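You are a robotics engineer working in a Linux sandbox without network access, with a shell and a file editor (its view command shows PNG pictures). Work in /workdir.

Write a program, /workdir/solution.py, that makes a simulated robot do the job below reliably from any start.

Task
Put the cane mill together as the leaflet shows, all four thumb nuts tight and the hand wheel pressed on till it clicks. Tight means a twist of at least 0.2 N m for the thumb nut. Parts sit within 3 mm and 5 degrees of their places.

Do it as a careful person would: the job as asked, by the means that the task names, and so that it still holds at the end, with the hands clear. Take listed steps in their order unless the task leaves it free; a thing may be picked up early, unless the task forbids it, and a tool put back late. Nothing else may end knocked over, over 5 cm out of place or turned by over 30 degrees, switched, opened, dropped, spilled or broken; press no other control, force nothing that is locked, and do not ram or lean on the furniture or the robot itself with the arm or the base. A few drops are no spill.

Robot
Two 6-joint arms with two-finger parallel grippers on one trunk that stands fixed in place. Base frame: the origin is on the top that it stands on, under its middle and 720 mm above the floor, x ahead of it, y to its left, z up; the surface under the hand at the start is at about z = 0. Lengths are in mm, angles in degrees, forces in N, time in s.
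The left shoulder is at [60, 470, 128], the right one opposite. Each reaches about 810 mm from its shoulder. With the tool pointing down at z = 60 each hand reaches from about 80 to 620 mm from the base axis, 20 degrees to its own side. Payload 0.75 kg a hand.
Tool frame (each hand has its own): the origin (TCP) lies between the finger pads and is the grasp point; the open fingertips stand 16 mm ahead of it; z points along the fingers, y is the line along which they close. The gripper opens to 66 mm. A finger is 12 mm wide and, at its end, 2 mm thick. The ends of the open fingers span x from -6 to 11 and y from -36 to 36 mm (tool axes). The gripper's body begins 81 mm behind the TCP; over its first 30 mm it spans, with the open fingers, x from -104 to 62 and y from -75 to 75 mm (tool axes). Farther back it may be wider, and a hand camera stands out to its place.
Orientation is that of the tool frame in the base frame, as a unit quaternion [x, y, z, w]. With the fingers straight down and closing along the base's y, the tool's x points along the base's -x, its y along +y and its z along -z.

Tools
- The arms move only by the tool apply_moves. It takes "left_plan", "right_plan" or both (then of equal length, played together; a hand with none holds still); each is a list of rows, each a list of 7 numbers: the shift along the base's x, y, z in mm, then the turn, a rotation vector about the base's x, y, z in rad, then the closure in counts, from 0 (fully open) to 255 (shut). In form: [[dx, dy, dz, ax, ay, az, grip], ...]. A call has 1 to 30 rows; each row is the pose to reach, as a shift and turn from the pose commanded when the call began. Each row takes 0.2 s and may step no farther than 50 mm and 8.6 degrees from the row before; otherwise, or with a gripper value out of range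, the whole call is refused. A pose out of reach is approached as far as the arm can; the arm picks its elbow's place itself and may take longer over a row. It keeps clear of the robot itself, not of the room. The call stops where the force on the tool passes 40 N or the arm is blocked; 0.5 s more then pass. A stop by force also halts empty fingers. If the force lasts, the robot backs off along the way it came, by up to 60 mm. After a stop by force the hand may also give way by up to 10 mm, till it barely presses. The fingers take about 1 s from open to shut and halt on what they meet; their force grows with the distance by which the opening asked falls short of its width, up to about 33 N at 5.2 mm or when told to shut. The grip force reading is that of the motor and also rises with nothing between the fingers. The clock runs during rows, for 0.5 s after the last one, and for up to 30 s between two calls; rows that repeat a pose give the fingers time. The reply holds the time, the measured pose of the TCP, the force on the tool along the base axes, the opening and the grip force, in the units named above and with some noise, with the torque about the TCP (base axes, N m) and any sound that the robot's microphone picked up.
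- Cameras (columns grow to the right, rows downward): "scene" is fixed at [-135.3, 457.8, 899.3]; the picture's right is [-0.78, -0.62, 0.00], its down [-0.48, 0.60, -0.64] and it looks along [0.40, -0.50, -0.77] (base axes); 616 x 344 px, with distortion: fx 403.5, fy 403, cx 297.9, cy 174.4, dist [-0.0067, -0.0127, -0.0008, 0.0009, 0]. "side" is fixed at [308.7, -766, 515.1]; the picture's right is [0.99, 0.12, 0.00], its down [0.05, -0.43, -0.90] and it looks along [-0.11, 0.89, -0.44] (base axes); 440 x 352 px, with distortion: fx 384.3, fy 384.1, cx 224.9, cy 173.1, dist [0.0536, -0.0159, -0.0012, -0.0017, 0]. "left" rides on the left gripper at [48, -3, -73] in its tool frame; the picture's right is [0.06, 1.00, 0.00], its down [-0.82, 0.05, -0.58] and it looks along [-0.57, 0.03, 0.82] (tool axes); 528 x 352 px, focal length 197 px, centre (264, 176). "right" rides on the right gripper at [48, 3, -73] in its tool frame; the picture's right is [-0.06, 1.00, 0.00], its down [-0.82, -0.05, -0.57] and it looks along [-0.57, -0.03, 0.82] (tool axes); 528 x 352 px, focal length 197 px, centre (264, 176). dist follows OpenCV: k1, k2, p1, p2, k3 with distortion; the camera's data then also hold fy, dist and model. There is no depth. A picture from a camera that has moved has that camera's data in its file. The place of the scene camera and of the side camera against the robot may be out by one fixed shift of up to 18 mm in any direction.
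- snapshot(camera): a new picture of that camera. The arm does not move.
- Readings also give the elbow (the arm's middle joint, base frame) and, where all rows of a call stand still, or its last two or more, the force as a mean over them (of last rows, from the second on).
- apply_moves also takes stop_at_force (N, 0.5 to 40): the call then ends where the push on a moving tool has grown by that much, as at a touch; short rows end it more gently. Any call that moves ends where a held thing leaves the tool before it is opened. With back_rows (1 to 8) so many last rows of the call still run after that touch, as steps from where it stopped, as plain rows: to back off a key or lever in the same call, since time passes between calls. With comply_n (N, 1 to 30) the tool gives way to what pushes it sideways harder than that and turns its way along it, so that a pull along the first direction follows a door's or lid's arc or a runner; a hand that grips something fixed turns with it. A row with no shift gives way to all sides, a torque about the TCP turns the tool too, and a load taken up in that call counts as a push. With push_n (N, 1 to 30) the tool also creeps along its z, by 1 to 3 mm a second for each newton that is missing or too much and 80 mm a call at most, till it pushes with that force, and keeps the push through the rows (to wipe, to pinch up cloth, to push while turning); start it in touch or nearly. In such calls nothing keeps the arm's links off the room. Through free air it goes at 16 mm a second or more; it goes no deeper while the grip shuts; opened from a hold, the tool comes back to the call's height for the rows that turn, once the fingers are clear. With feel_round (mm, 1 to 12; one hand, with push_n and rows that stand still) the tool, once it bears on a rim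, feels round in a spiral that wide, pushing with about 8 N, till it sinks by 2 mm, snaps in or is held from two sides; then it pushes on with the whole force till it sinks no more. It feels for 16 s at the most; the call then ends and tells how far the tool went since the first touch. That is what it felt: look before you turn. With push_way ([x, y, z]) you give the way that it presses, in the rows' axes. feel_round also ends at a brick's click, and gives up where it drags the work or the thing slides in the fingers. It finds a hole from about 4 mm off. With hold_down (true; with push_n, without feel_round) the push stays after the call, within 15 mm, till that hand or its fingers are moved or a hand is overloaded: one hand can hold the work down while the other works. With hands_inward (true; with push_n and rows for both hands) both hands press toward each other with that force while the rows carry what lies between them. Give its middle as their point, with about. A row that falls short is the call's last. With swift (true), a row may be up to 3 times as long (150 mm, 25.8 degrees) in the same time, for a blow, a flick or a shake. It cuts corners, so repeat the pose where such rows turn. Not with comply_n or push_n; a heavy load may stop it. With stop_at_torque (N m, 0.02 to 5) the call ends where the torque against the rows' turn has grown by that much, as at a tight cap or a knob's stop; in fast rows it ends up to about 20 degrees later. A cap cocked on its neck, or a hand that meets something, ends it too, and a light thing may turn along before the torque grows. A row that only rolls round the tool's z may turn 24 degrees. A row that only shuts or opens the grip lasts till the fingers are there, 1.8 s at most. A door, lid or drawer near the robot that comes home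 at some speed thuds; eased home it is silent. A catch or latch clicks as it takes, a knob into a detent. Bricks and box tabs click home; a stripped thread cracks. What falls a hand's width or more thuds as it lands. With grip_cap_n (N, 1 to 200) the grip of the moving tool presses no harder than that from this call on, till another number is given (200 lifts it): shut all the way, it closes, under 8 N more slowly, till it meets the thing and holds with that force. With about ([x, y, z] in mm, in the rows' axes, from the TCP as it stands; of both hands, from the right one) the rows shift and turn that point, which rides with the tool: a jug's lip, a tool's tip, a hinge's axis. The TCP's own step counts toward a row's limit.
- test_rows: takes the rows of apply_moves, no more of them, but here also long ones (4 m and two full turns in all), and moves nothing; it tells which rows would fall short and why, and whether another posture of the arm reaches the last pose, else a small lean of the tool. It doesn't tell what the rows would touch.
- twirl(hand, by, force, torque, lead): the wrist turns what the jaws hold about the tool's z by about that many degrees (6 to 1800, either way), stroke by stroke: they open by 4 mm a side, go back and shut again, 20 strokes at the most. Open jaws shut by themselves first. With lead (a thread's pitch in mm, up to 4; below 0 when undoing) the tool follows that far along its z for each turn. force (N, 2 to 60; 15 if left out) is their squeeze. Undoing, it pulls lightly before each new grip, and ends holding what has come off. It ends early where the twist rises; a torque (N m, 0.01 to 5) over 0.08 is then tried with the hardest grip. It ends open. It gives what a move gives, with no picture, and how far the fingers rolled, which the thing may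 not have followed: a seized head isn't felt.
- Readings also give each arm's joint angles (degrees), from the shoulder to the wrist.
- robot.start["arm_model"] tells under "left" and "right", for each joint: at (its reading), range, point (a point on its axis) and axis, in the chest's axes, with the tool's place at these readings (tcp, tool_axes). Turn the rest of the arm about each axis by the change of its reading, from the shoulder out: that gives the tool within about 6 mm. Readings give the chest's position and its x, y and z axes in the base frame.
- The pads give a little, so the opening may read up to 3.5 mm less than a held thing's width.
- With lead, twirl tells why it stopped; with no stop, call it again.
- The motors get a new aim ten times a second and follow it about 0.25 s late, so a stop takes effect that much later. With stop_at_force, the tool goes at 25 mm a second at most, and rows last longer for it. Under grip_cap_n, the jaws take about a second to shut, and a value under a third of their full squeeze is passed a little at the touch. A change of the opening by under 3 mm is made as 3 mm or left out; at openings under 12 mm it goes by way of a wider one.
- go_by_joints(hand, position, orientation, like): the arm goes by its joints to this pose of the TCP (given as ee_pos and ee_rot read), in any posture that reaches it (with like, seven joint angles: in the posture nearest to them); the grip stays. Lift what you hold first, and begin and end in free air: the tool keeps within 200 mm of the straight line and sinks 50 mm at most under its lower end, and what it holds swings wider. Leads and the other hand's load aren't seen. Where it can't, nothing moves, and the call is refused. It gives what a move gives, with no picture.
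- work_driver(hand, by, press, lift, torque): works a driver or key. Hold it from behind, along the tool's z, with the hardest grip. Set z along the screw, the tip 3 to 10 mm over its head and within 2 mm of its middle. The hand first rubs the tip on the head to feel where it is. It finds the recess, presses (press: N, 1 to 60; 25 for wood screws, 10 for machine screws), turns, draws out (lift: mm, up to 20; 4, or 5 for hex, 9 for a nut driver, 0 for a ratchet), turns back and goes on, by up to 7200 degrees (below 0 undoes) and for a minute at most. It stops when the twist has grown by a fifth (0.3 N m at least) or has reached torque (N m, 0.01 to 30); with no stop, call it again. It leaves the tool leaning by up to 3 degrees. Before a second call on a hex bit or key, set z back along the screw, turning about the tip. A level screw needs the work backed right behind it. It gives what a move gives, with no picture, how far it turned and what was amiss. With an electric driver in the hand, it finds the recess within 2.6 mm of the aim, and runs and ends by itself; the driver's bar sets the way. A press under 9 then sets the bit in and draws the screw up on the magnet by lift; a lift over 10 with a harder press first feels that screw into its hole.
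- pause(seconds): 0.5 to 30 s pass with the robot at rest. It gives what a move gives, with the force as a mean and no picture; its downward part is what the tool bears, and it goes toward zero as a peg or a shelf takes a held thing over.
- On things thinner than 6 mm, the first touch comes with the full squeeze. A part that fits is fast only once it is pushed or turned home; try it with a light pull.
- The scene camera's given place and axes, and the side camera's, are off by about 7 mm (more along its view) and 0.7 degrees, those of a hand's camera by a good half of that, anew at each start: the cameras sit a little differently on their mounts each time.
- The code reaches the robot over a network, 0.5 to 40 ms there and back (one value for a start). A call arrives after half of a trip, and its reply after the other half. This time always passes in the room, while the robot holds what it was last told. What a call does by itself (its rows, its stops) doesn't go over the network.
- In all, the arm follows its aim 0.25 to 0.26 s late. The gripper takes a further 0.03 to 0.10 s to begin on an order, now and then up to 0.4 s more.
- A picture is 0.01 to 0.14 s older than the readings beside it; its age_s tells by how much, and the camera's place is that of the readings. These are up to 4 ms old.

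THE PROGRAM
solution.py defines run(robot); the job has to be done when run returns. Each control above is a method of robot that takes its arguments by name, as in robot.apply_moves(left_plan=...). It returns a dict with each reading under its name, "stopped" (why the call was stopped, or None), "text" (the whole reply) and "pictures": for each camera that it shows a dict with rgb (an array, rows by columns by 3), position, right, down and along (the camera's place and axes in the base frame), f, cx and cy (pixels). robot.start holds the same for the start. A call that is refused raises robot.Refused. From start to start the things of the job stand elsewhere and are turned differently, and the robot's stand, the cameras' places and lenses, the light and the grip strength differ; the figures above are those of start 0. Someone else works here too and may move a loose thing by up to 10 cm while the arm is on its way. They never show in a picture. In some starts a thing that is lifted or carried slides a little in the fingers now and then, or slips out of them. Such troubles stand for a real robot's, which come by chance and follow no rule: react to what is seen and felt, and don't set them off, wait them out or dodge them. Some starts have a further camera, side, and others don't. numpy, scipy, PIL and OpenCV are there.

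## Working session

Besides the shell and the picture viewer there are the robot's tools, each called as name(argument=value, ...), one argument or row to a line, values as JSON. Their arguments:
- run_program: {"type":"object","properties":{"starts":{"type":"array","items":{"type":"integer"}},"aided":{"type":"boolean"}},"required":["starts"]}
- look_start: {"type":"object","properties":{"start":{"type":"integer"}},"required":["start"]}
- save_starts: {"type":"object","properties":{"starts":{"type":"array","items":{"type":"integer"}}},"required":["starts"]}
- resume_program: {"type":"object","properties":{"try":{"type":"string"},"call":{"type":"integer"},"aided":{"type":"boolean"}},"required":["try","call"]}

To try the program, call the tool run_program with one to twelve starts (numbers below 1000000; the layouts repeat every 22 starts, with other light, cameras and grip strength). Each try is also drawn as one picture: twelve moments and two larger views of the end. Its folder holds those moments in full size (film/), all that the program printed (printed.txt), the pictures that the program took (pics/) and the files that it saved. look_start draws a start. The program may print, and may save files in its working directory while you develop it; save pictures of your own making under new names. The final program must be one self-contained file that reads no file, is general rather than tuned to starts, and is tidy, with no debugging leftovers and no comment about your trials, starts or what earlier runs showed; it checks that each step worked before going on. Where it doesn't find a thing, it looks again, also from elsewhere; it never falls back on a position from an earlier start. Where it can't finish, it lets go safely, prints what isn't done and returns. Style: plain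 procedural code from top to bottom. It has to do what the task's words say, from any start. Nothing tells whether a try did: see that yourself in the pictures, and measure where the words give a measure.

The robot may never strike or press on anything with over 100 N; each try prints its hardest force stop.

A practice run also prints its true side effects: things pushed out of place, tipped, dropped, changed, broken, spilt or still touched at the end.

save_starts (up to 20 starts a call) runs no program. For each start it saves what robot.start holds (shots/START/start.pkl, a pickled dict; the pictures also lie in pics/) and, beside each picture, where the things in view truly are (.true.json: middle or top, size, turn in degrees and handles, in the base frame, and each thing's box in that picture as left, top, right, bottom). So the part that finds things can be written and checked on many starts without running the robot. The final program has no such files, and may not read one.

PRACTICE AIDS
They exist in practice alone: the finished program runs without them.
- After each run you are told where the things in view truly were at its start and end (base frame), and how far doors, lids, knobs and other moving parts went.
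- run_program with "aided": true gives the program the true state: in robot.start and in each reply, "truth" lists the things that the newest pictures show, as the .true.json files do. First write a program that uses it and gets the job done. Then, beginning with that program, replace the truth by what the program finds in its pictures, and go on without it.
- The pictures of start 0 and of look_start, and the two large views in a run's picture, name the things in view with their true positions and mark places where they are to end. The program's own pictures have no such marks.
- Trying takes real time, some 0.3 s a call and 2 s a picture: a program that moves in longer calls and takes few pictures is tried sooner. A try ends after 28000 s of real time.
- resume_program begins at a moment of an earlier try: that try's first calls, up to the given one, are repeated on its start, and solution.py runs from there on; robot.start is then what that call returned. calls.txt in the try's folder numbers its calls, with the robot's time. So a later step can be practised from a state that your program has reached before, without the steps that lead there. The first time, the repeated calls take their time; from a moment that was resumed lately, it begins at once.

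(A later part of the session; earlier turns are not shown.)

```bash
cd /workdir; cat src/e_vision.py src/f_look.py
```

```text
# ---------------------------------------------------------------- matching shapes with pictures

def make_view(arm, picture):
    rgb = np.asarray(picture["rgb"])
    lab = cv2.cvtColor(cv2.GaussianBlur(rgb.astype("f4"), (0, 0), 0.6) / 255, cv2.COLOR_RGB2Lab)
    weighted = lab * np.float32([1.0, 1.3, 1.3])
    view = SimpleNamespace(arm=arm, joints=joints_now(arm), at=where(arm) @ arm.mount,
                           focal=picture["f"], size=np.array(rgb.shape[1::-1]),
                           centre=np.array([picture["cx"], picture["cy"]]) - 0.5, rgb=rgb,
                           dx=cv2.Scharr(weighted, -1, 1, 0, scale=1 / 32),
                           dy=cv2.Scharr(weighted, -1, 0, 1, scale=1 / 32),
                           colours=colour_maps(lab), fingers=np.zeros(rgb.shape[:2], bool))
    view.edge_maps = edge_maps(view)
    return view


def colour_maps(lab):
    """For each material, how much each pixel looks like it. The wood in the picture sets the scale."""
    light = lab[..., 0]
    red, yellow = lab[..., 1] / (light + 16), lab[..., 2] / (light + 16)
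    wood = yellow[(yellow > 0.15) & (yellow < 0.45) & (red > -0.05) & (red < 0.2) & (light > 40)]
    yellow = yellow / (np.median(wood) if len(wood) > 500 else 0.28)
    grey, glare = abs(red) < 0.09, 0.5 * (light > 96)
    maps = {"green": red < -0.17, "red": red > 0.27, "brass": np.maximum((yellow > 1.5) & (abs(red) < 0.25), glare),
            "steel": grey & (yellow < 0.5) & (light > 22), "nylon": grey & (yellow < 0.75) & (light > 45)}
    return {colour: values.astype("f2") for colour, values in maps.items()}


def silhouette(view, pieces, at):
    """The pixels that these convex pieces cover, and a few more around them."""
    mask = np.zeros(view.size[::-1], "u1")
    for points in pieces:
        points = place(at, points[place(inverse(view.at) @ at, points)[:, 2] > 4])
        if len(points):
            cv2.fillConvexPoly(mask, cv2.convexHull(project(view, points).round().astype("i4")), 1)
    return cv2.dilate(mask, np.ones((7, 7))) > 0


def edge_maps(view):
    """For eight directions, how near each pixel is to an edge across that direction."""
    maps = []
    for angle in np.arange(8) * np.pi / 8:
        cos, sin = np.float32(np.cos(angle)), np.float32(np.sin(angle))
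        across = np.linalg.norm(cos * view.dx + sin * view.dy, axis=2)
        along = np.linalg.norm(cos * view.dy - sin * view.dx, axis=2)
        edge = np.maximum(across - 1.5 * along, 0) ** 2
        edge = cv2.GaussianBlur(cv2.dilate(edge / (edge + 9), np.ones((3, 3))), (0, 0), 1.6)
        maps.append(edge - 0.7 * cv2.blur(edge, (31, 31)))
    return np.array(maps, "f2")


def project(view, points):
    seen = place(inverse(view.at), points)
    return seen[..., :2] / np.maximum(seen[..., 2:], 1) * view.focal + view.centre


def pixel_of(view, pixels):
    """Row and column indices for pixels, kept within the picture."""
    pixels = np.clip(pixels, 0, view.size - 1).round().astype(int)
    return pixels[..., 1], pixels[..., 0]


def edge_score(view, pixels, normals):
    """For each set of pixels, how well it lies on edges with these normals."""
    directions = np.round(np.arctan2(normals[:, 1], normals[:, 0]) * 8 / np.pi).astype(int) % 8
    return view.edge_maps[(directions, *pixel_of(view, pixels))].mean(axis=-1, dtype="f4")


def in_sight(view, points, blinds):
    """Which points are in the picture and behind neither the fingers nor one of the (shape, pose) blinds."""
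    pixels = project(view, points)
    free = ((pixels > 3) & (pixels < view.size - 4)).all(axis=1) & ~view.fingers[pixel_of(view, pixels)]
    free &= (points - view.at[:3, 3]) @ view.at[:3, 2] > 15
    for shape, at in blinds:
        if free.any():
            free[free] = ~shadowed(shape, at, view.at[:3, 3], points[free])
    return free


def edges_in_sight(view, shape, at, blinds):
    """The shape's visible edge points, in its own axes, and their edges' normals in the picture."""
    points, tangents, radii = shape.edges[:, :3], shape.edges[:, 3:6], shape.edges[:, 6:]
    sight = place(inverse(at), view.at[:3, 3]) - points
    square = sight - tangents * (sight * tangents).sum(axis=1, keepdims=True)
    sine = np.minimum(abs(radii) / (np.linalg.norm(square, axis=1, keepdims=True) + 1e-9), 1)
    points = points + radii * np.sqrt(1 - sine ** 2) * np.cross(tangents, unit(square)) + abs(radii) * sine * unit(square)
    keep = in_sight(view, place(at, points), [(shape, at)] + blinds) & (abs((unit(sight) * tangents).sum(axis=1)) < 0.96)
    keep[keep] = ~shadowed(shape, at, view.at[:3, 3], place(at, points[keep] + 9 * unit(sight[keep])), 0.4)
    run = unit(project(view, place(at, points[keep] + tangents[keep])) - project(view, place(at, points[keep])))
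    return points[keep], run[:, ::-1] * [-1, 1]


def slopes(view, at, points, normals):
    """How far each point moves along its normal in the picture, for a step of the pose."""
    seen = place(inverse(view.at) @ at, points)
    pull = np.column_stack([normals, -(normals * seen[:, :2]).sum(axis=1) / seen[:, 2]]) * view.focal / seen[:, 2:]
    pull = pull @ view.at[:3, :3].T
    return np.hstack([pull, np.cross(points @ at[:3, :3].T, pull)])


def edges_across(view, pixels, normals, reach):
    """Offsets and strengths of the picture's edges along each normal."""
    offsets, runs = np.arange(-reach, reach + 0.1, 0.5), normals[:, ::-1] * [1, -1]
    spots = (pixels[:, None] + offsets[:, None] * normals[:, None]).astype("f4")
    dx, dy = [sum(cv2.remap(image, spots + np.float32(side * runs[:, None]), None, cv2.INTER_LINEAR)
                  for side in (-1, 0, 1)) / 3 for image in (view.dx, view.dy)]
    across = np.linalg.norm(dx * normals[:, None, :1] + dy * normals[:, None, 1:], axis=2)
    along = np.linalg.norm(dx * runs[:, None, :1] + dy * runs[:, None, 1:], axis=2)
    before, here, after = across[:, :-2], across[:, 1:-1], across[:, 2:]
    peak = (here > before) & (here >= after) & (along[:, 1:-1] < 0.6 * here)
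    offsets = offsets[1:-1] + peak * 0.25 * (before - after) / np.minimum(before - 2 * here + after, -1e-6)
    return offsets, peak * here ** 2 / (here ** 2 + 2.0 ** 2) * (1 + here / 40)


def refine(view, shape, at, blinds, expected, covariance, blur):
    """Draws the shape onto the nearest edges, from a blur of that many pixels down to a sharp match."""
    prior = np.linalg.inv(covariance)
    for width in (blur, 1.0):
        points, normals = edges_in_sight(view, shape, at, blinds)
        if len(points) < 10:
            return SimpleNamespace(at=at, count=0, quality=0.0, merit=0.0)
        pixels = project(view, place(at, points))
        offsets, strengths = edges_across(view, pixels, normals, np.ceil(2.5 * width))
        for sigma in np.geomspace(width, max(0.7, width / 3), 7):
            misses = offsets - ((project(view, place(at, points)) - pixels) * normals).sum(axis=1, keepdims=True)
            shares = strengths * np.exp(-0.5 * (misses / sigma) ** 2)
            support = shares.sum(axis=1)
            misses, trust = (shares * misses).sum(axis=1) / (support + 1e-9), support / (support + 0.25)
            slope = slopes(view, at, points, normals)
            weighted = slope.T * trust / max(sigma, 0.7) ** 2 * 40 / (40 + 0.3 * len(points))
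            weight, pull = weighted @ slope, weighted @ misses
            at = nudge(at, np.linalg.solve(weight + prior, 1.4 * pull + prior @ gap(at, expected)))
    strayed = gap(expected, at)
    unbiased = nudge(at, np.linalg.solve(weight + 1e-3 * prior, prior @ strayed))
    return SimpleNamespace(at=at, unbiased=unbiased, weight=weight, count=len(points), quality=trust.mean(),
                           merit=(trust - 0.3).sum() - 0.3 * strayed @ prior @ strayed)


def match_shape(view, shape, expected, covariance, blinds):
    """The best match of a shape that is near the expected pose, as near as the covariance tells."""
    points, normals = edges_in_sight(view, shape, expected, blinds)
    if len(points) < 10:
        return SimpleNamespace(at=expected, count=0, quality=0.0, merit=0.0)
    slope = slopes(view, expected, points, normals)
    doubt = np.sqrt(((slope @ covariance) * slope).sum(axis=1).mean())
    starts = [expected]
    if doubt > 1.5:
        some = slice(None, None, 1 + len(points) // 200)
        steps = world.chance.multivariate_normal(np.zeros(6), 1.5 * covariance, int(min(40 * doubt ** 2, 4000)))
        moved = (points[some] @ expected[:3, :3].T) @ turn(steps[:, 3:]).transpose(0, 2, 1)
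        pixels = project(view, moved + (expected[:3, 3] + steps[:, :3])[:, None])
        scores = edge_score(view, pixels, normals[some])
        for _ in range(2 if doubt < 4 else 5):
            best = scores.argmax()
            starts.append(nudge(expected, steps[best]))
            scores[np.linalg.norm(pixels - pixels[best], axis=2).mean(axis=1) < 3] = -1
    blur = np.clip(doubt, 1.2, 3.0)
    return max((refine(view, shape, at, blinds, expected, covariance, blur) for at in starts), key=lambda m: m.merit)
# ---------------------------------------------------------------- looking and searching

RESTS = {kind: [np.eye(4)] for kind in COLOURS}
RESTS["short roller"] = RESTS["long roller"] = [spin(X, -90)]
YAWS = {"nut": [0], "wheel": range(0, 360, 12), "short roller": range(0, 360, 6), "long roller": range(0, 360, 6)}


def blinds_for(node, arm):
    """All that may hide the node from the arm's camera, as (shape, pose) pairs."""
    others = [other for other in world.arms.values() if other is not arm]
    return ([(thing.shape, where(thing)) for thing in world.things if thing is not node and thing is not world.board]
            + [(gripper_shape(round(other.opening)), where(other)) for other in others])


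def colour_share(view, kind, at, blinds):
    """How much of what shows of a thing at that pose has the thing's colour."""
    points = place(at, SHAPES[kind].core)
    points = points[in_sight(view, points, blinds)]
    if kind not in COLOURS or len(points) < 5:
        return 1.0
    return view.colours[COLOURS[kind]][pixel_of(view, project(view, points))].mean(dtype="f4")


def match_known(view, arm, node, shape, blinds):
    effect = sway_seen(arm, node)
    return match_shape(view, shape, where(node), effect @ world.covariance @ effect.T + spread(0.3, 0.1), blinds)


def sight(view, arm, thing):
    """The match of a thing in the view; its seen is None where too little shows to tell."""
    blinds = blinds_for(thing, arm)
    match = match_known(view, arm, thing, thing.shape, blinds)
    match.seen = None
    if match.count >= min(40, 0.35 * len(thing.shape.edges)):
        coloured = thing.parent is arm or colour_share(view, thing.kind, match.at, blinds) > 0.25
        match.seen = bool(match.quality > (0.64 if not coloured else 0.36 if "roller" in thing.kind else 0.48))
    return match


def sight_shifted(view, arm, thing):
    """As sight, for a thing that may have slid a little; what is known of it is loosened only if that helps."""
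    match, before = sight(view, arm, thing), (thing.local, world.covariance.copy())
    if match.seen is not None and match.quality < 0.62:
        if thing.parent is arm:
            square_in_grip(thing, 6.0, 12.0)
        else:
            loosen(thing, resting_doubt(thing.kind, 7, 5))
        wider = sight(view, arm, thing)
        if wider.seen and wider.quality > match.quality + 0.07:
            return wider
        thing.local, world.covariance = before
    return match


def look(arm, *watched):
    """Takes a picture and brings the places of all things in it up to date.

    The frame, what is held and the watched things are also sought round their places.
    Afterwards each thing's seen is True, False if it isn't where it should be, or None if it can't be told.
    """
    view = make_view(arm, world.robot.snapshot(camera=arm.hand)["pictures"][arm.hand])
    if arm.opening > 60:
        match = match_known(view, arm, arm, finger_outline(arm.opening), [])
        if match.quality > 0.55:
            fuse(arm, arm, match)
    view.at = where(arm) @ arm.mount
    fingers = finger_solids(arm.opening, -1) + finger_solids(arm.opening, 1)
    view.fingers = silhouette(view, [points for _, points in fingers], where(arm))
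    for thing in world.things:
        thing.seen = None
        if thing.kind not in ("frame", "board") and apart(view.at, where(thing))[0] > 380:
            continue
        if thing.parent is arm:
            square_in_grip(thing, 2.0, 3.0)
        may_slide = thing.parent is arm or any(thing is other for other in (world.frame, *watched))
        match = thing.match = (sight_shifted if may_slide else sight)(view, arm, thing)
        thing.seen = match.seen
        if thing.seen:
            match.weight *= 0.08 if "roller" in thing.kind else 1.0
            fuse(arm, thing, match)
            view.at = where(arm) @ arm.mount
    world.views = world.views[-11:] + [view]
    return view


def floor_under(points):
    """The height of the table, the board or the frame's base under each point."""
    heights = np.zeros(len(points)) if world.board else np.full(len(points), BOARD_TOP)
    for thing, top in ((world.board, BOARD_TOP), (world.frame, BOARD_TOP + BASE_TOP)):
        if thing:
            heights[(abs(place(inverse(where(thing)), points)[:, :2]) < thing.shape.high[:2]).all(axis=1)] = top
    return heights


def painted(views, maps, points):
    """The mean of the views' maps where they show the points."""
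    total, weights = 0.0, 1e-6
    for view, values in zip(views, maps):
        pixels = project(view, points)
        index = pixel_of(view, pixels)
        weight = ((pixels > 0) & (pixels < view.size - 1)).all(axis=-1) & ~view.fingers[index]
        weight = weight / ((points - view.at[:3, 3]) ** 2).sum(axis=-1)
        total, weights = total + weight * values[index], weights + weight
    return total / weights


def best_views(views, shape, at, blinds):
    """The views that show a shape at that pose, the nearest and most complete first."""
    shown = [in_sight(view, place(at, shape.core), blinds).mean() for view in views]
    order = np.argsort([-share ** 2 / apart(view.at, at)[0] for share, view in zip(shown, views)])
    return [views[index] for index in order if shown[index] > 0.3]


def colour_patches(kind, views, maps):
    """Patches of floor, as arrays of spots, over which the views show the colour of this kind."""
    grid = np.stack(np.meshgrid(np.arange(30, 420, 3.0), np.arange(-420, 420, 3.0), [0.0]), axis=-1)[:, :, 0]
    spots, radius = grid.reshape(-1, 3), SHAPES[kind].radius
    spots[:, 2] = floor_under(spots)
    blobs = painted(views, maps, grid + 15 * Z)
    for foot, size in ((SHOULDER["left"], 135), (SHOULDER["right"], 135), (np.zeros(3), 60)):
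        blobs[np.linalg.norm((grid - foot)[..., :2], axis=-1) < size] = 0
    blobs = cv2.GaussianBlur(blobs, (0, 0), min(radius / 9, 8)).ravel()
    least, patches = max(0.08, 0.3 * blobs.max()), []
    while blobs.max() > least and len(patches) < 6:
        distances = np.linalg.norm((spots - spots[blobs.argmax()])[:, :2], axis=1)
        patches.append(spots[distances < 0.45 * radius + 10])
        blobs[distances < 0.6 * radius + 10] = 0
    return patches


def likely_poses(kind, views, known, blinds):
    """Resting poses at which a thing of this kind would cover its colour and lie on edges, the best first."""
    shape, colour = SHAPES[kind], COLOURS[kind]
    maps = [view.colours[colour].copy() for view in views]
    for (view, values), thing in itertools.product(zip(views, maps), known):
        if COLOURS.get(thing.kind) == colour or {COLOURS.get(thing.kind), colour} == {"steel", "nylon"}:
            values[silhouette(view, thing.shape.pieces, where(thing))] = 0
    found = []
    for spots, rest in itertools.product(colour_patches(kind, views, maps), RESTS[kind]):
        middle, lying = np.median(spots, axis=0), shift(0, 0, -place(rest, shape.skin)[:, 2].min()) @ rest
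        near = best_views(views, shape, pose(middle) @ lying, blinds)[:2]
        for yaw in YAWS.get(kind, range(-90, 90, 6)) if near else ():
            at, scores = spin(Z, yaw) @ lying, 0.0
            for view in near:
                points, normals = edges_in_sight(view, shape, pose(middle) @ at, [])
                some = slice(None, None, 1 + len(points) // 90)
                if len(points) >= 10:
                    pixels = project(view, spots[:, None] + place(at, points[some]))
                    scores = scores + edge_score(view, pixels, normals[some]) / len(near)
            top = np.argsort(-scores * np.ones(len(spots)))[:8]
            shares = painted(views, maps, spots[top, None] + place(at, shape.core)).mean(axis=1)
            found += [(np.broadcast_to(scores, len(spots))[index] * min(share, 0.5), pose(spots[index]) @ at)
                      for index, share in zip(top, shares) if share > 0.2]
    chosen = []
    for _, at in sorted(found, key=lambda pair: -pair[0])[:300]:
        if all(np.linalg.norm(place(at, shape.core) - place(other, shape.core), axis=1).mean() > 9 for other in chosen):
            chosen.append(at)
    return chosen[:6]


def search(kind, views, known, doubt=spread([3, 3, 2], [1, 1, 5])):
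    """The best place for a thing of this kind that none of the known things takes, or None."""
    shape, blinds = SHAPES[kind], [(thing.shape, where(thing)) for thing in known if thing.kind != "board"]
    best = None
    for at in likely_poses(kind, views, known, blinds):
        covariance, matches = doubt, []
        for view in best_views(views, shape, at, blinds)[:3]:
            match = match_shape(view, shape, at, covariance + spread(1.0, 0.3), blinds)
            if match.count:
                matches.append(match)
                at, covariance = match.at, np.linalg.inv(np.linalg.inv(covariance) + 0.05 * match.weight)
        if matches and all(room_between((shape, shift(0, 0, 3) @ at), blind, 0.0) > -1.9 for blind in blinds):
            quality = np.average([match.quality for match in matches], weights=[match.count for match in matches])
            if quality > (0.42 if "roller" in kind else 0.52) and (best is None or quality > best.quality):
                best = SimpleNamespace(at=at, quality=quality, match=matches[0])
    return best


def settled(kind, at):
    """The pose laid flat, in the nearest way that this kind of thing rests."""
    ups = [rest[2, :3] for rest in RESTS[kind]]
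    up = Z - at[2, 2] * at[:3, 2] if "roller" in kind else at[:3, :3] @ max(ups, key=lambda up: up @ at[2, :3])
    at = nudge(at, np.r_[0, 0, 0, np.cross(unit(up), Z)])
    if "roller" not in kind:
        at[2, 3] += floor_under(at[None, :3, 3])[0] - place(at, SHAPES[kind].skin)[:, 2].min()
    return at


def resting_doubt(kind, mm, degrees):
    return spread([mm, mm, 1.5], [1.0, 1.0, degrees]) if "roller" in kind else spread([mm, mm, 0.2], [0.1, 0.1, degrees])
```

```bash
cd /workdir; cat src/g_move.py src/h_plan.py src/i_find.py
```

```text
# ---------------------------------------------------------------- moving

FOREARM_SHAPE = make_shape([rod(34, -FOREARM, 20)])
TABLE = make_shape([box((-200, 800), 800, -8, 0)])
TRUNK = make_shape([rod(52, 0, 500)])
LEAFLET = make_shape([box((378, 600), (-260, 300), 0, 205),
                      prism(oblong((382, 600), (-225, 265), 200), oblong((478, 600), (-225, 265), 470))])
CRADLE = make_shape([box(23, 22, 0, 8)])


def arm_bodies(arm, joints, opening):
    """The gripper and the forearm as (shape, pose) pairs."""
    tool, points, axes = true_chain(arm, joints)
    forearm = pose(points[3], np.column_stack([np.cross(axes[4], axes[3]), axes[4], axes[3]]))
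    return [(gripper_shape(round(opening)), tool), (FOREARM_SHAPE, forearm)]


def held_by(arm):
    return [thing for thing in world.things if thing.parent is arm]


def obstacles(arm=None, but=None):
    """What stands in the way, as (shape, pose) pairs; for an arm, the other arm too."""
    bodies = [(shape, np.eye(4)) for shape in (TABLE, TRUNK, LEAFLET)] + world.fixtures
    bodies += [(thing.shape, where(thing)) for thing in world.things if thing is not but and not is_arm(thing.parent)]
    for other in world.arms.values():
        if arm is not None and other is not arm:
            bodies += arm_bodies(other, joints_now(other), other.opening)
    return bodies


def rooms(bodies, others, enough):
    """The free distance from the bodies to each of the others, up to enough."""
    out = np.full(len(others), float(enough))
    middles = np.array([place(at, shape.middle) for shape, at in others])
    radii = np.array([shape.radius for shape, _ in others])
    for shape, at in bodies:
        within = place(inverse(at), middles)
        outside = np.linalg.norm(within - np.clip(within, shape.low, shape.high), axis=1)
        for index in np.flatnonzero(outside < radii + enough):
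            out[index] = room_between((shape, at), others[index], out[index])
    return out


def call(name, **arguments):
    """Calls a control of the robot. A stop that wasn't asked for is a trouble."""
    reply = getattr(world.robot, name)(**arguments)
    take_readings(reply)
    moved = [arm for hand, arm in world.arms.items() if hand + "_plan" in arguments or hand == arguments.get("hand")]
    stopped = reply["stopped"] or ("a pose is out of reach" if "out of reach" in reply["text"] else "")
    for arm in moved:
        if stopped or name == "go_by_joints":
            arm.aimed, arm.lead = arm.reading[:3, :3], np.zeros(6)
        for thing in held_by(arm):
            if arm.grip == 255 and ("left the tool" in stopped or arm.opening < 0.3 * thing.grip.width):
                attach(thing, None, spread(10, 10))
                thing.lost = True
                need(False, f"the {thing.kind} slipped out of the fingers")
    need(not stopped or "grew by the amount asked" in stopped, stopped)
    return reply


def friction_play(arm):
    """How far each joint's aim has to lead before the joint follows."""
    reach = np.linalg.norm((arm.reading[:3, 3] - SHOULDER[arm.hand])[:2])
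    return np.radians([0.3, reach / 600, 0.2 + reach / 1200, 0.05, 0.17, 0.25])


def follow(arm, path, lead=1.0, **options):
    """Plays joint angles from the present ones on, leading the friction by that share of it."""
    play, before, leads = lead * friction_play(arm), joints_now(arm), [arm.lead]
    for change in np.diff(path, axis=0):
        leads.append(np.clip(leads[-1] + 10 * change, -play, play))
    aim = pose(chain(arm.hand, path[0] + arm.lead)[0][:3, 3], arm.aimed)
    sag = joints_for(arm.hand, aim) - path[0] - arm.lead
    aims = [aim] + [chain(arm.hand, joints)[0] for joints in (path + sag + leads)[1:]]
    for first in range(0, len(aims) - 1, 30):
        rows = [[*gap(aims[first], later), arm.grip] for later in aims[first + 1:first + 31]]
        call("apply_moves", **{arm.hand + "_plan": rows}, **options)
        arm.aimed = aims[first + len(rows)][:3, :3]
    moved = joints_now(arm) - before
    arm.lead = np.clip(leads[-1] + (3 * moved if "push_n" in options else path[-1] - path[0] - moved), -play, play)


def aim_afresh(arm):
    """Commands the present pose outright, so that the rows that follow start from a known one."""
    call("go_by_joints", hand=arm.hand, position=arm.reading[:3, 3].tolist(), like=world.reply[arm.hand + "_joint angles"],
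         orientation=Rotation.from_matrix(arm.reading[:3, :3]).as_quat().tolist())


def roll(arm, degrees, advance=0.0, **options):
    """Turns the last joint alone, and advances along its axis. Tells whether it went all the way."""
    axis, count = arm.aimed[:, 2], 1 + int(abs(degrees) / 20)
    rows = [[*(share * advance * axis), *(share * np.radians(degrees) * axis), arm.grip]
            for share in np.arange(1, count + 1) / count]
    stopped = call("apply_moves", **{arm.hand + "_plan": rows}, **options)["stopped"]
    if not stopped:
        arm.aimed = turn(np.radians(degrees) * axis) @ arm.aimed
        arm.lead[5] = np.sign(degrees) * friction_play(arm)[5]
    return not stopped


def glide(arm, goal, pace=12.0, dwell=0, **options):
    """Moves the tool straight to a pose, pace mm a row, and dwells there for so many rows."""
    start = where(arm)
    mm, degrees = apart(start, goal)
    shares = np.r_[np.linspace(0, 1, 2 + int(max(mm / pace, degrees / 4))), np.ones(dwell)]
    follow(arm, joints_at(arm, [nudge(start, share * gap(start, goal)) for share in shares]), **options)


def home_in(arm, goal, mm, degrees=1.5, tries=8, point=(0, 0, 0)):
    """Repeats what is left of the way, as the soft joints stop short, until a point of the tool is there."""
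    for _ in range(tries):
        off = np.linalg.norm(place(where(arm), point) - place(goal, point))
        if off < mm and apart(where(arm), goal)[1] < degrees:
            return True
        glide(arm, goal)
    return False


def press(arm, goal, way, force, dwell=0):
    """Glides to the goal while pushing that way with that force."""
    ahead = chain(arm.hand, joints_at(arm, pose(20 * way) @ where(arm)))[0]
    glide(arm, goal, dwell=dwell, push_n=force, push_way=unit(ahead[:3, 3] - arm.reading[:3, 3]).tolist())


def retreat(arm, away):
    """Backs the tool off in a straight line, with care at first."""
    start, length = where(arm), np.linalg.norm(away)
    for mm in (7, 18, 45, 80, 120, 160):
        glide(arm, pose(min(mm, length) * unit(away)) @ start)
        if mm >= length:
            break


def set_opening(arm, opening):
    arm.grip = 255 if opening == 0 else int(np.clip((66 - opening) / 0.257, 0, 255))
    follow(arm, np.array([joints_now(arm)] * 2), lead=0.2)


def joint_path(arm, corners):
    """Joint angles along straight runs between the corners, eased at both ends, one for each row."""
    fine = np.vstack([np.linspace(a, b, 12)[:-1] for a, b in zip(corners, corners[1:])] + corners[-1:])
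    tools = [chain(arm.hand, joints)[0] for joints in fine]
    rows = np.cumsum([0] + [np.max(np.array(apart(a, b)) / [28, 6.5]) + 1e-6 for a, b in zip(tools, tools[1:])])
    shares = np.linspace(0, 1, int(1.25 * rows[-1]) + 3)
    marks = rows[-1] * (shares - 0.2 * np.sin(2 * np.pi * shares) / (2 * np.pi))
    return np.column_stack([np.interp(marks, rows, angles) for angles in fine.T])


def detours(start, end):
    """Lists of corners from start to end: straight, then with the arm raised, then at random."""
    raised = np.radians([0, -1, 0, 0, 1, 0])
    yield [start, end]
    for first, last in sorted(itertools.product((0, 8, 16, 28), repeat=2), key=sum)[1:]:
        yield [start, start + first * raised, end + last * raised, end]
    for _ in range(200):
        scatter = np.radians(world.chance.normal(0, [8, 12, 12, 5, 12, 30], (2, 6)))
        yield [start, start + 12 * raised + scatter[0], end + 12 * raised + scatter[1], end]


def travel(arm, goal, margin=22.0):
    """Takes the tool, and what it holds, to a pose along a path with room around it."""
    others, loads = obstacles(arm), held_by(arm)

    def room(joints):
        bodies = arm_bodies(arm, joints, arm.opening)
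        return rooms(bodies + [(load.shape, bodies[0][1] @ load.local) for load in loads], others, margin)

    start, end = joints_now(arm), joints_at(arm, goal)
    needed = np.minimum(room(start), room(end)) - 3
    for corners in detours(start, end):
        if any(np.isinf(strain(arm.hand, corner)) for corner in corners[1:-1]):
            continue
        path = joint_path(arm, corners)
        order = world.chance.permutation(2 * len(path) - 1)
        if all((room((path[index // 2] + path[(index + 1) // 2]) / 2) >= needed).all() for index in order):
            return follow(arm, path)
    raise RuntimeError(f"the {arm.hand} hand finds no free path")


def rest_pose(arm):
    return shift(210, SIDE[arm.hand] * 380, 230) @ DOWN


def park(arm):
    if apart(where(arm), rest_pose(arm))[0] > 40:
        travel(arm, rest_pose(arm))


def use(arm):
    """Gets the other arm out of the way."""
    for other in world.arms.values():
        if other is not arm:
            park(other)
# ---------------------------------------------------------------- choosing grips

ABOVE = 50.0


def grips_at(points, facings, leans, width, pinch=PINCH):
    """Tool poses in a part's axes that pinch it at the points; the first point and no lean cost least."""
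    return [SimpleNamespace(at=pose(point) @ facing @ spin(Y, lean) @ inverse(pose(pinch)), width=width,
                            cost=(lean / 22) ** 2 + np.linalg.norm(np.subtract(point, points[0])) / 25)
            for point, facing, lean in itertools.product(points, facings, leans)]


def from_above(every, first=0):
    return [spin(Z, yaw) @ DOWN for yaw in range(first, 360, every)]


def along_bar(z):
    return [(x, 0, z) for x in (0, -10, 10, -20, 20)]


LEANS = range(-32, 33, 8)
ROLLER_GRIPS = grips_at([(0, 0, z) for z in (5, -3, 12, -11)], [spin(Z, yaw) @ spin(Y, 90) @ spin(Z, flip)
                        for yaw in range(0, 360, 9) for flip in (0, 180)], (-20, -10, -5, 0, 5, 10, 20), 37.8)
GRIPS = {
    "pan": [grip for x, y in itertools.product((-57.3, 57.3), (0, -9, 9))
            for grip in grips_at([(x, y, 14)], from_above(180, 90), (-5, 0, 5), 1.5)],
    "short roller": ROLLER_GRIPS,
    "long roller": ROLLER_GRIPS,
    "block": grips_at(along_bar(31), from_above(180), LEANS, 16),
    "saddle": grips_at(along_bar(16), from_above(180), LEANS, 16),
    "cover": grips_at([(0, 0, 12.5)], from_above(30), LEANS, 16.7),
    "nut": grips_at([(0, 0, 10.5)], from_above(20), LEANS, 25.7),
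    "wheel": grips_at([(0, 0, 19)], from_above(18), (0,), 27.8),
}


def strain_along(arm, tools, away):
    """The strain of reaching each of the tool poses from that far away."""
    tilt = np.degrees(np.arccos(np.clip(-tools[..., 2, 2], -1, 1))) if away[2] > 1 else 0
    return sum(strain(arm.hand, joints_at(arm, at)) for at in (tools, pose(away) @ tools)) / 2 + (tilt / 30) ** 2


def crowding(arm, tool, away, opening, others):
    """A cost for how close the arm comes to the others on that way to a pose; infinite if it would touch."""
    free = np.min([rooms(arm_bodies(arm, joints_at(arm, pose(share * away) @ tool), opening), others, 12)
                   for share in (0, 0.2, 0.5, 1)], axis=0)
    return np.inf if free.min() < 1 else ((12 - free) ** 2).sum() / 30


def carry_costs(starts, goals, grips, away):
    """The cost of each hand, grip, start and goal, before obstacles are counted."""
    holds = np.array([grip.at for grip in grips])[:, None]
    return np.array([strain_along(arm, np.array(starts) @ holds, ABOVE * Z)[:, :, None]
                     + strain_along(arm, np.array(goals) @ holds, away)[:, None]
                     for arm in world.arms.values()]) + np.array([grip.cost for grip in grips])[:, None, None]


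def plan_carry(thing, start, goals, grips, away):
    """The best hand, grip and goal for taking the thing from start to a goal, or None."""
    costs, others = carry_costs([start], goals, grips, away)[:, :, 0], obstacles(but=thing)
    best, lifting = None, {}
    for index in np.argsort(costs, axis=None)[:150]:
        hand, which, goal = np.unravel_index(index, costs.shape)
        arm, grip, cost = world.arms[HANDS[hand]], grips[which], costs[hand, which, goal]
        if cost >= (best.cost - 0.3 if best else np.inf):
            break
        if (hand, which) not in lifting:
            lifting[hand, which] = crowding(arm, start @ grip.at, ABOVE * Z, grip.width + 20,
                                            others + [(thing.shape, start)])
        cost += lifting[hand, which]
        if cost < (best.cost if best else np.inf):
            cost += crowding(arm, goals[goal] @ grip.at, away, grip.width + 6, others)
        if cost < (best.cost if best else np.inf):
            best = SimpleNamespace(arm=arm, grip=grip, goal=goals[goal], cost=cost)
    return best


def plan_stopover(thing, goals, grips, away):
    """A plan for putting the thing down on the board at a spot from which it can go to a goal, or None."""
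    board, others = where(world.board), obstacles(but=thing)
    lying = spin(Z, 0) @ RESTS[thing.kind][0]
    lying[2, 3] = -place(lying, thing.shape.skin)[:, 2].min()
    yaws = [0] if thing.kind == "nut" else range(0, 180, 45)
    spots = [board @ shift(x, y, 0) @ spin(Z, yaw) @ lying
             for x in range(-90, 91, 20) for y in range(-240, 241, 20) for yaw in yaws]
    spots = [spot for spot in spots if abs((inverse(board) @ spot)[1, 3]) > 100 or (inverse(board) @ spot)[0, 3] < -30]
    spots = [spot for spot in spots if rooms([(thing.shape, shift(0, 0, 8) @ spot)], others, 7.5).min() > 7]
    costs = (carry_costs([where(thing)], spots, GRIPS[thing.kind], ABOVE * Z).min(axis=(0, 1, 2))
             + carry_costs(spots, goals, grips, away).min(axis=(0, 1, 3))
             + [apart(spot, where(thing))[0] / 400 for spot in spots])
    best = None
    for index in np.argsort(costs)[:25]:
        if costs[index] >= (best.cost - 1 if best else np.inf):
            break
        first = plan_carry(thing, where(thing), [spots[index]], GRIPS[thing.kind], ABOVE * Z)
        second = first and plan_carry(thing, spots[index], goals, grips, away)
        if second and (best is None or first.cost + second.cost < best.cost):
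            best, first.cost = first, first.cost + second.cost
    return best
# ---------------------------------------------------------------- finding the parts

KIT = ("wheel", "cover", "saddle", "saddle", "nut", "nut", "nut", "nut", "pan", "short roller", "short roller",
       "block", "block")
VIEWPOINTS = ((200, 170, 230, -65, 10), (290, 170, 210, -120, 5), (230, 270, 140, -85, 0),
              (185, 240, 150, 0, -14), (210, 190, 150, 80, -5), (190, 90, 225, -15, -14))


def viewpoint(arm, x, y, z, yaw, pitch):
    side = SIDE[arm.hand]
    return shift(x, side * y, z) @ spin(Z, side * yaw) @ spin(Y, -pitch) @ DOWN


def find_frame(arm, view):
    found = search("frame", [view], [], spread([8, 8, 10], [3, 3, 7]))
    if found:
        world.frame = add_thing("frame", settled("frame", found.at), resting_doubt("frame", 30, 10))
        fuse(arm, world.frame, found.match)
        world.board = add_thing("board", where(world.frame) @ shift(-45, 0, 0), spread([8, 8, 0.05], [0.02, 0.02, 1.5]))


def look_around(scatter):
    """Each hand looks over its half of the board, from the viewpoints or scattered about them."""
    for arm in world.arms.values():
        use(arm)
        set_opening(arm, 66)
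        for spot in VIEWPOINTS:
            tool = viewpoint(arm, *(spot + scatter * world.chance.uniform([-25, -10, 0, -30, -5], [10, 40, 25, 30, 5])))
            if np.isfinite(strain(arm.hand, joints_at(arm, tool)) + crowding(arm, tool, Z, 66, obstacles(arm))):
                travel(arm, tool)
                view = look(arm)
                if world.frame is None:
                    find_frame(arm, view)


def look_over(point, count):
    """Looks down at a point from that many sides."""
    tools = np.array([grip.at for height in (130, 180, 230)
                      for grip in grips_at([point], from_above(30), (-15, 0, 15), 66, (0, 0, height))])
    arms, others = list(world.arms.values()), obstacles()
    costs = np.array([strain_along(arm, tools, 10 * Z) for arm in arms]) + tools[:, 2, 3] / 50
    while count and np.isfinite(costs.min()):
        hand, index = np.unravel_index(costs.argmin(), costs.shape)
        costs[hand, index] = np.inf
        if crowding(arms[hand], tools[index], 10 * Z, 66, others) == 0:
            use(arms[hand])
            travel(arms[hand], tools[index])
            set_opening(arms[hand], 66)
            look(arms[hand])
            costs += 3 * np.maximum(tools[:, :3, 0] @ tools[index, :3, 0], 0) + 2 * (np.arange(2) != hand)[:, None]
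            count -= 1


def fresh(views):
    """The views, with their places worked out from what is now known of the arms."""
    for view in views:
        view.at = true_chain(view.arm, view.joints)[0] @ view.arm.mount
    return views


def locate(kind):
    """The resting pose of a thing of this kind that isn't known yet. Looks again until it shows."""
    for scatter in (0.5, 1, 1, None):
        found = search(kind, fresh(world.views), world.things)
        if found:
            return settled(kind, found.at)
        need(scatter, f"the {kind} is nowhere to be seen")
        look_around(scatter)


def find_again(thing):
    point = where(thing)[:3, 3] * [1, 1, 0] + BOARD_TOP * Z
    gone = [other for other in world.things if other is thing or other.parent is thing]
    world.things, world.views = [other for other in world.things if all(other is not one for one in gone)], []
    look_over(point, 2)
    thing.parent, thing.local, thing.lost = None, locate(thing.kind), False
    forget(thing.slot, resting_doubt(thing.kind, 3, 3))
    world.things = gone + world.things if thing is world.frame else world.things + gone


def survey():
    for scatter in (0, 1, 1):
        if world.frame is None:
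            look_around(scatter)
    need(world.frame, "the frame is nowhere to be seen")
    for kind in KIT:
        add_thing(kind, locate(kind), resting_doubt(kind, 2, 2))
    rollers = [thing for thing in world.things if thing.kind == "short roller"]
    steel = [view.colours["steel"] for view in world.views]
    longer = max(rollers, key=lambda roller: painted(
        world.views, steel, place(where(roller), np.outer(range(-76, -55, 2), Z))).mean())
    longer.kind, longer.shape = "long roller", SHAPES["long roller"]
    for roller in rollers:
        world.fixtures.append((CRADLE, pose([*where(roller)[:2, 3], BOARD_TOP], where(world.board)[:3, :3])))
```

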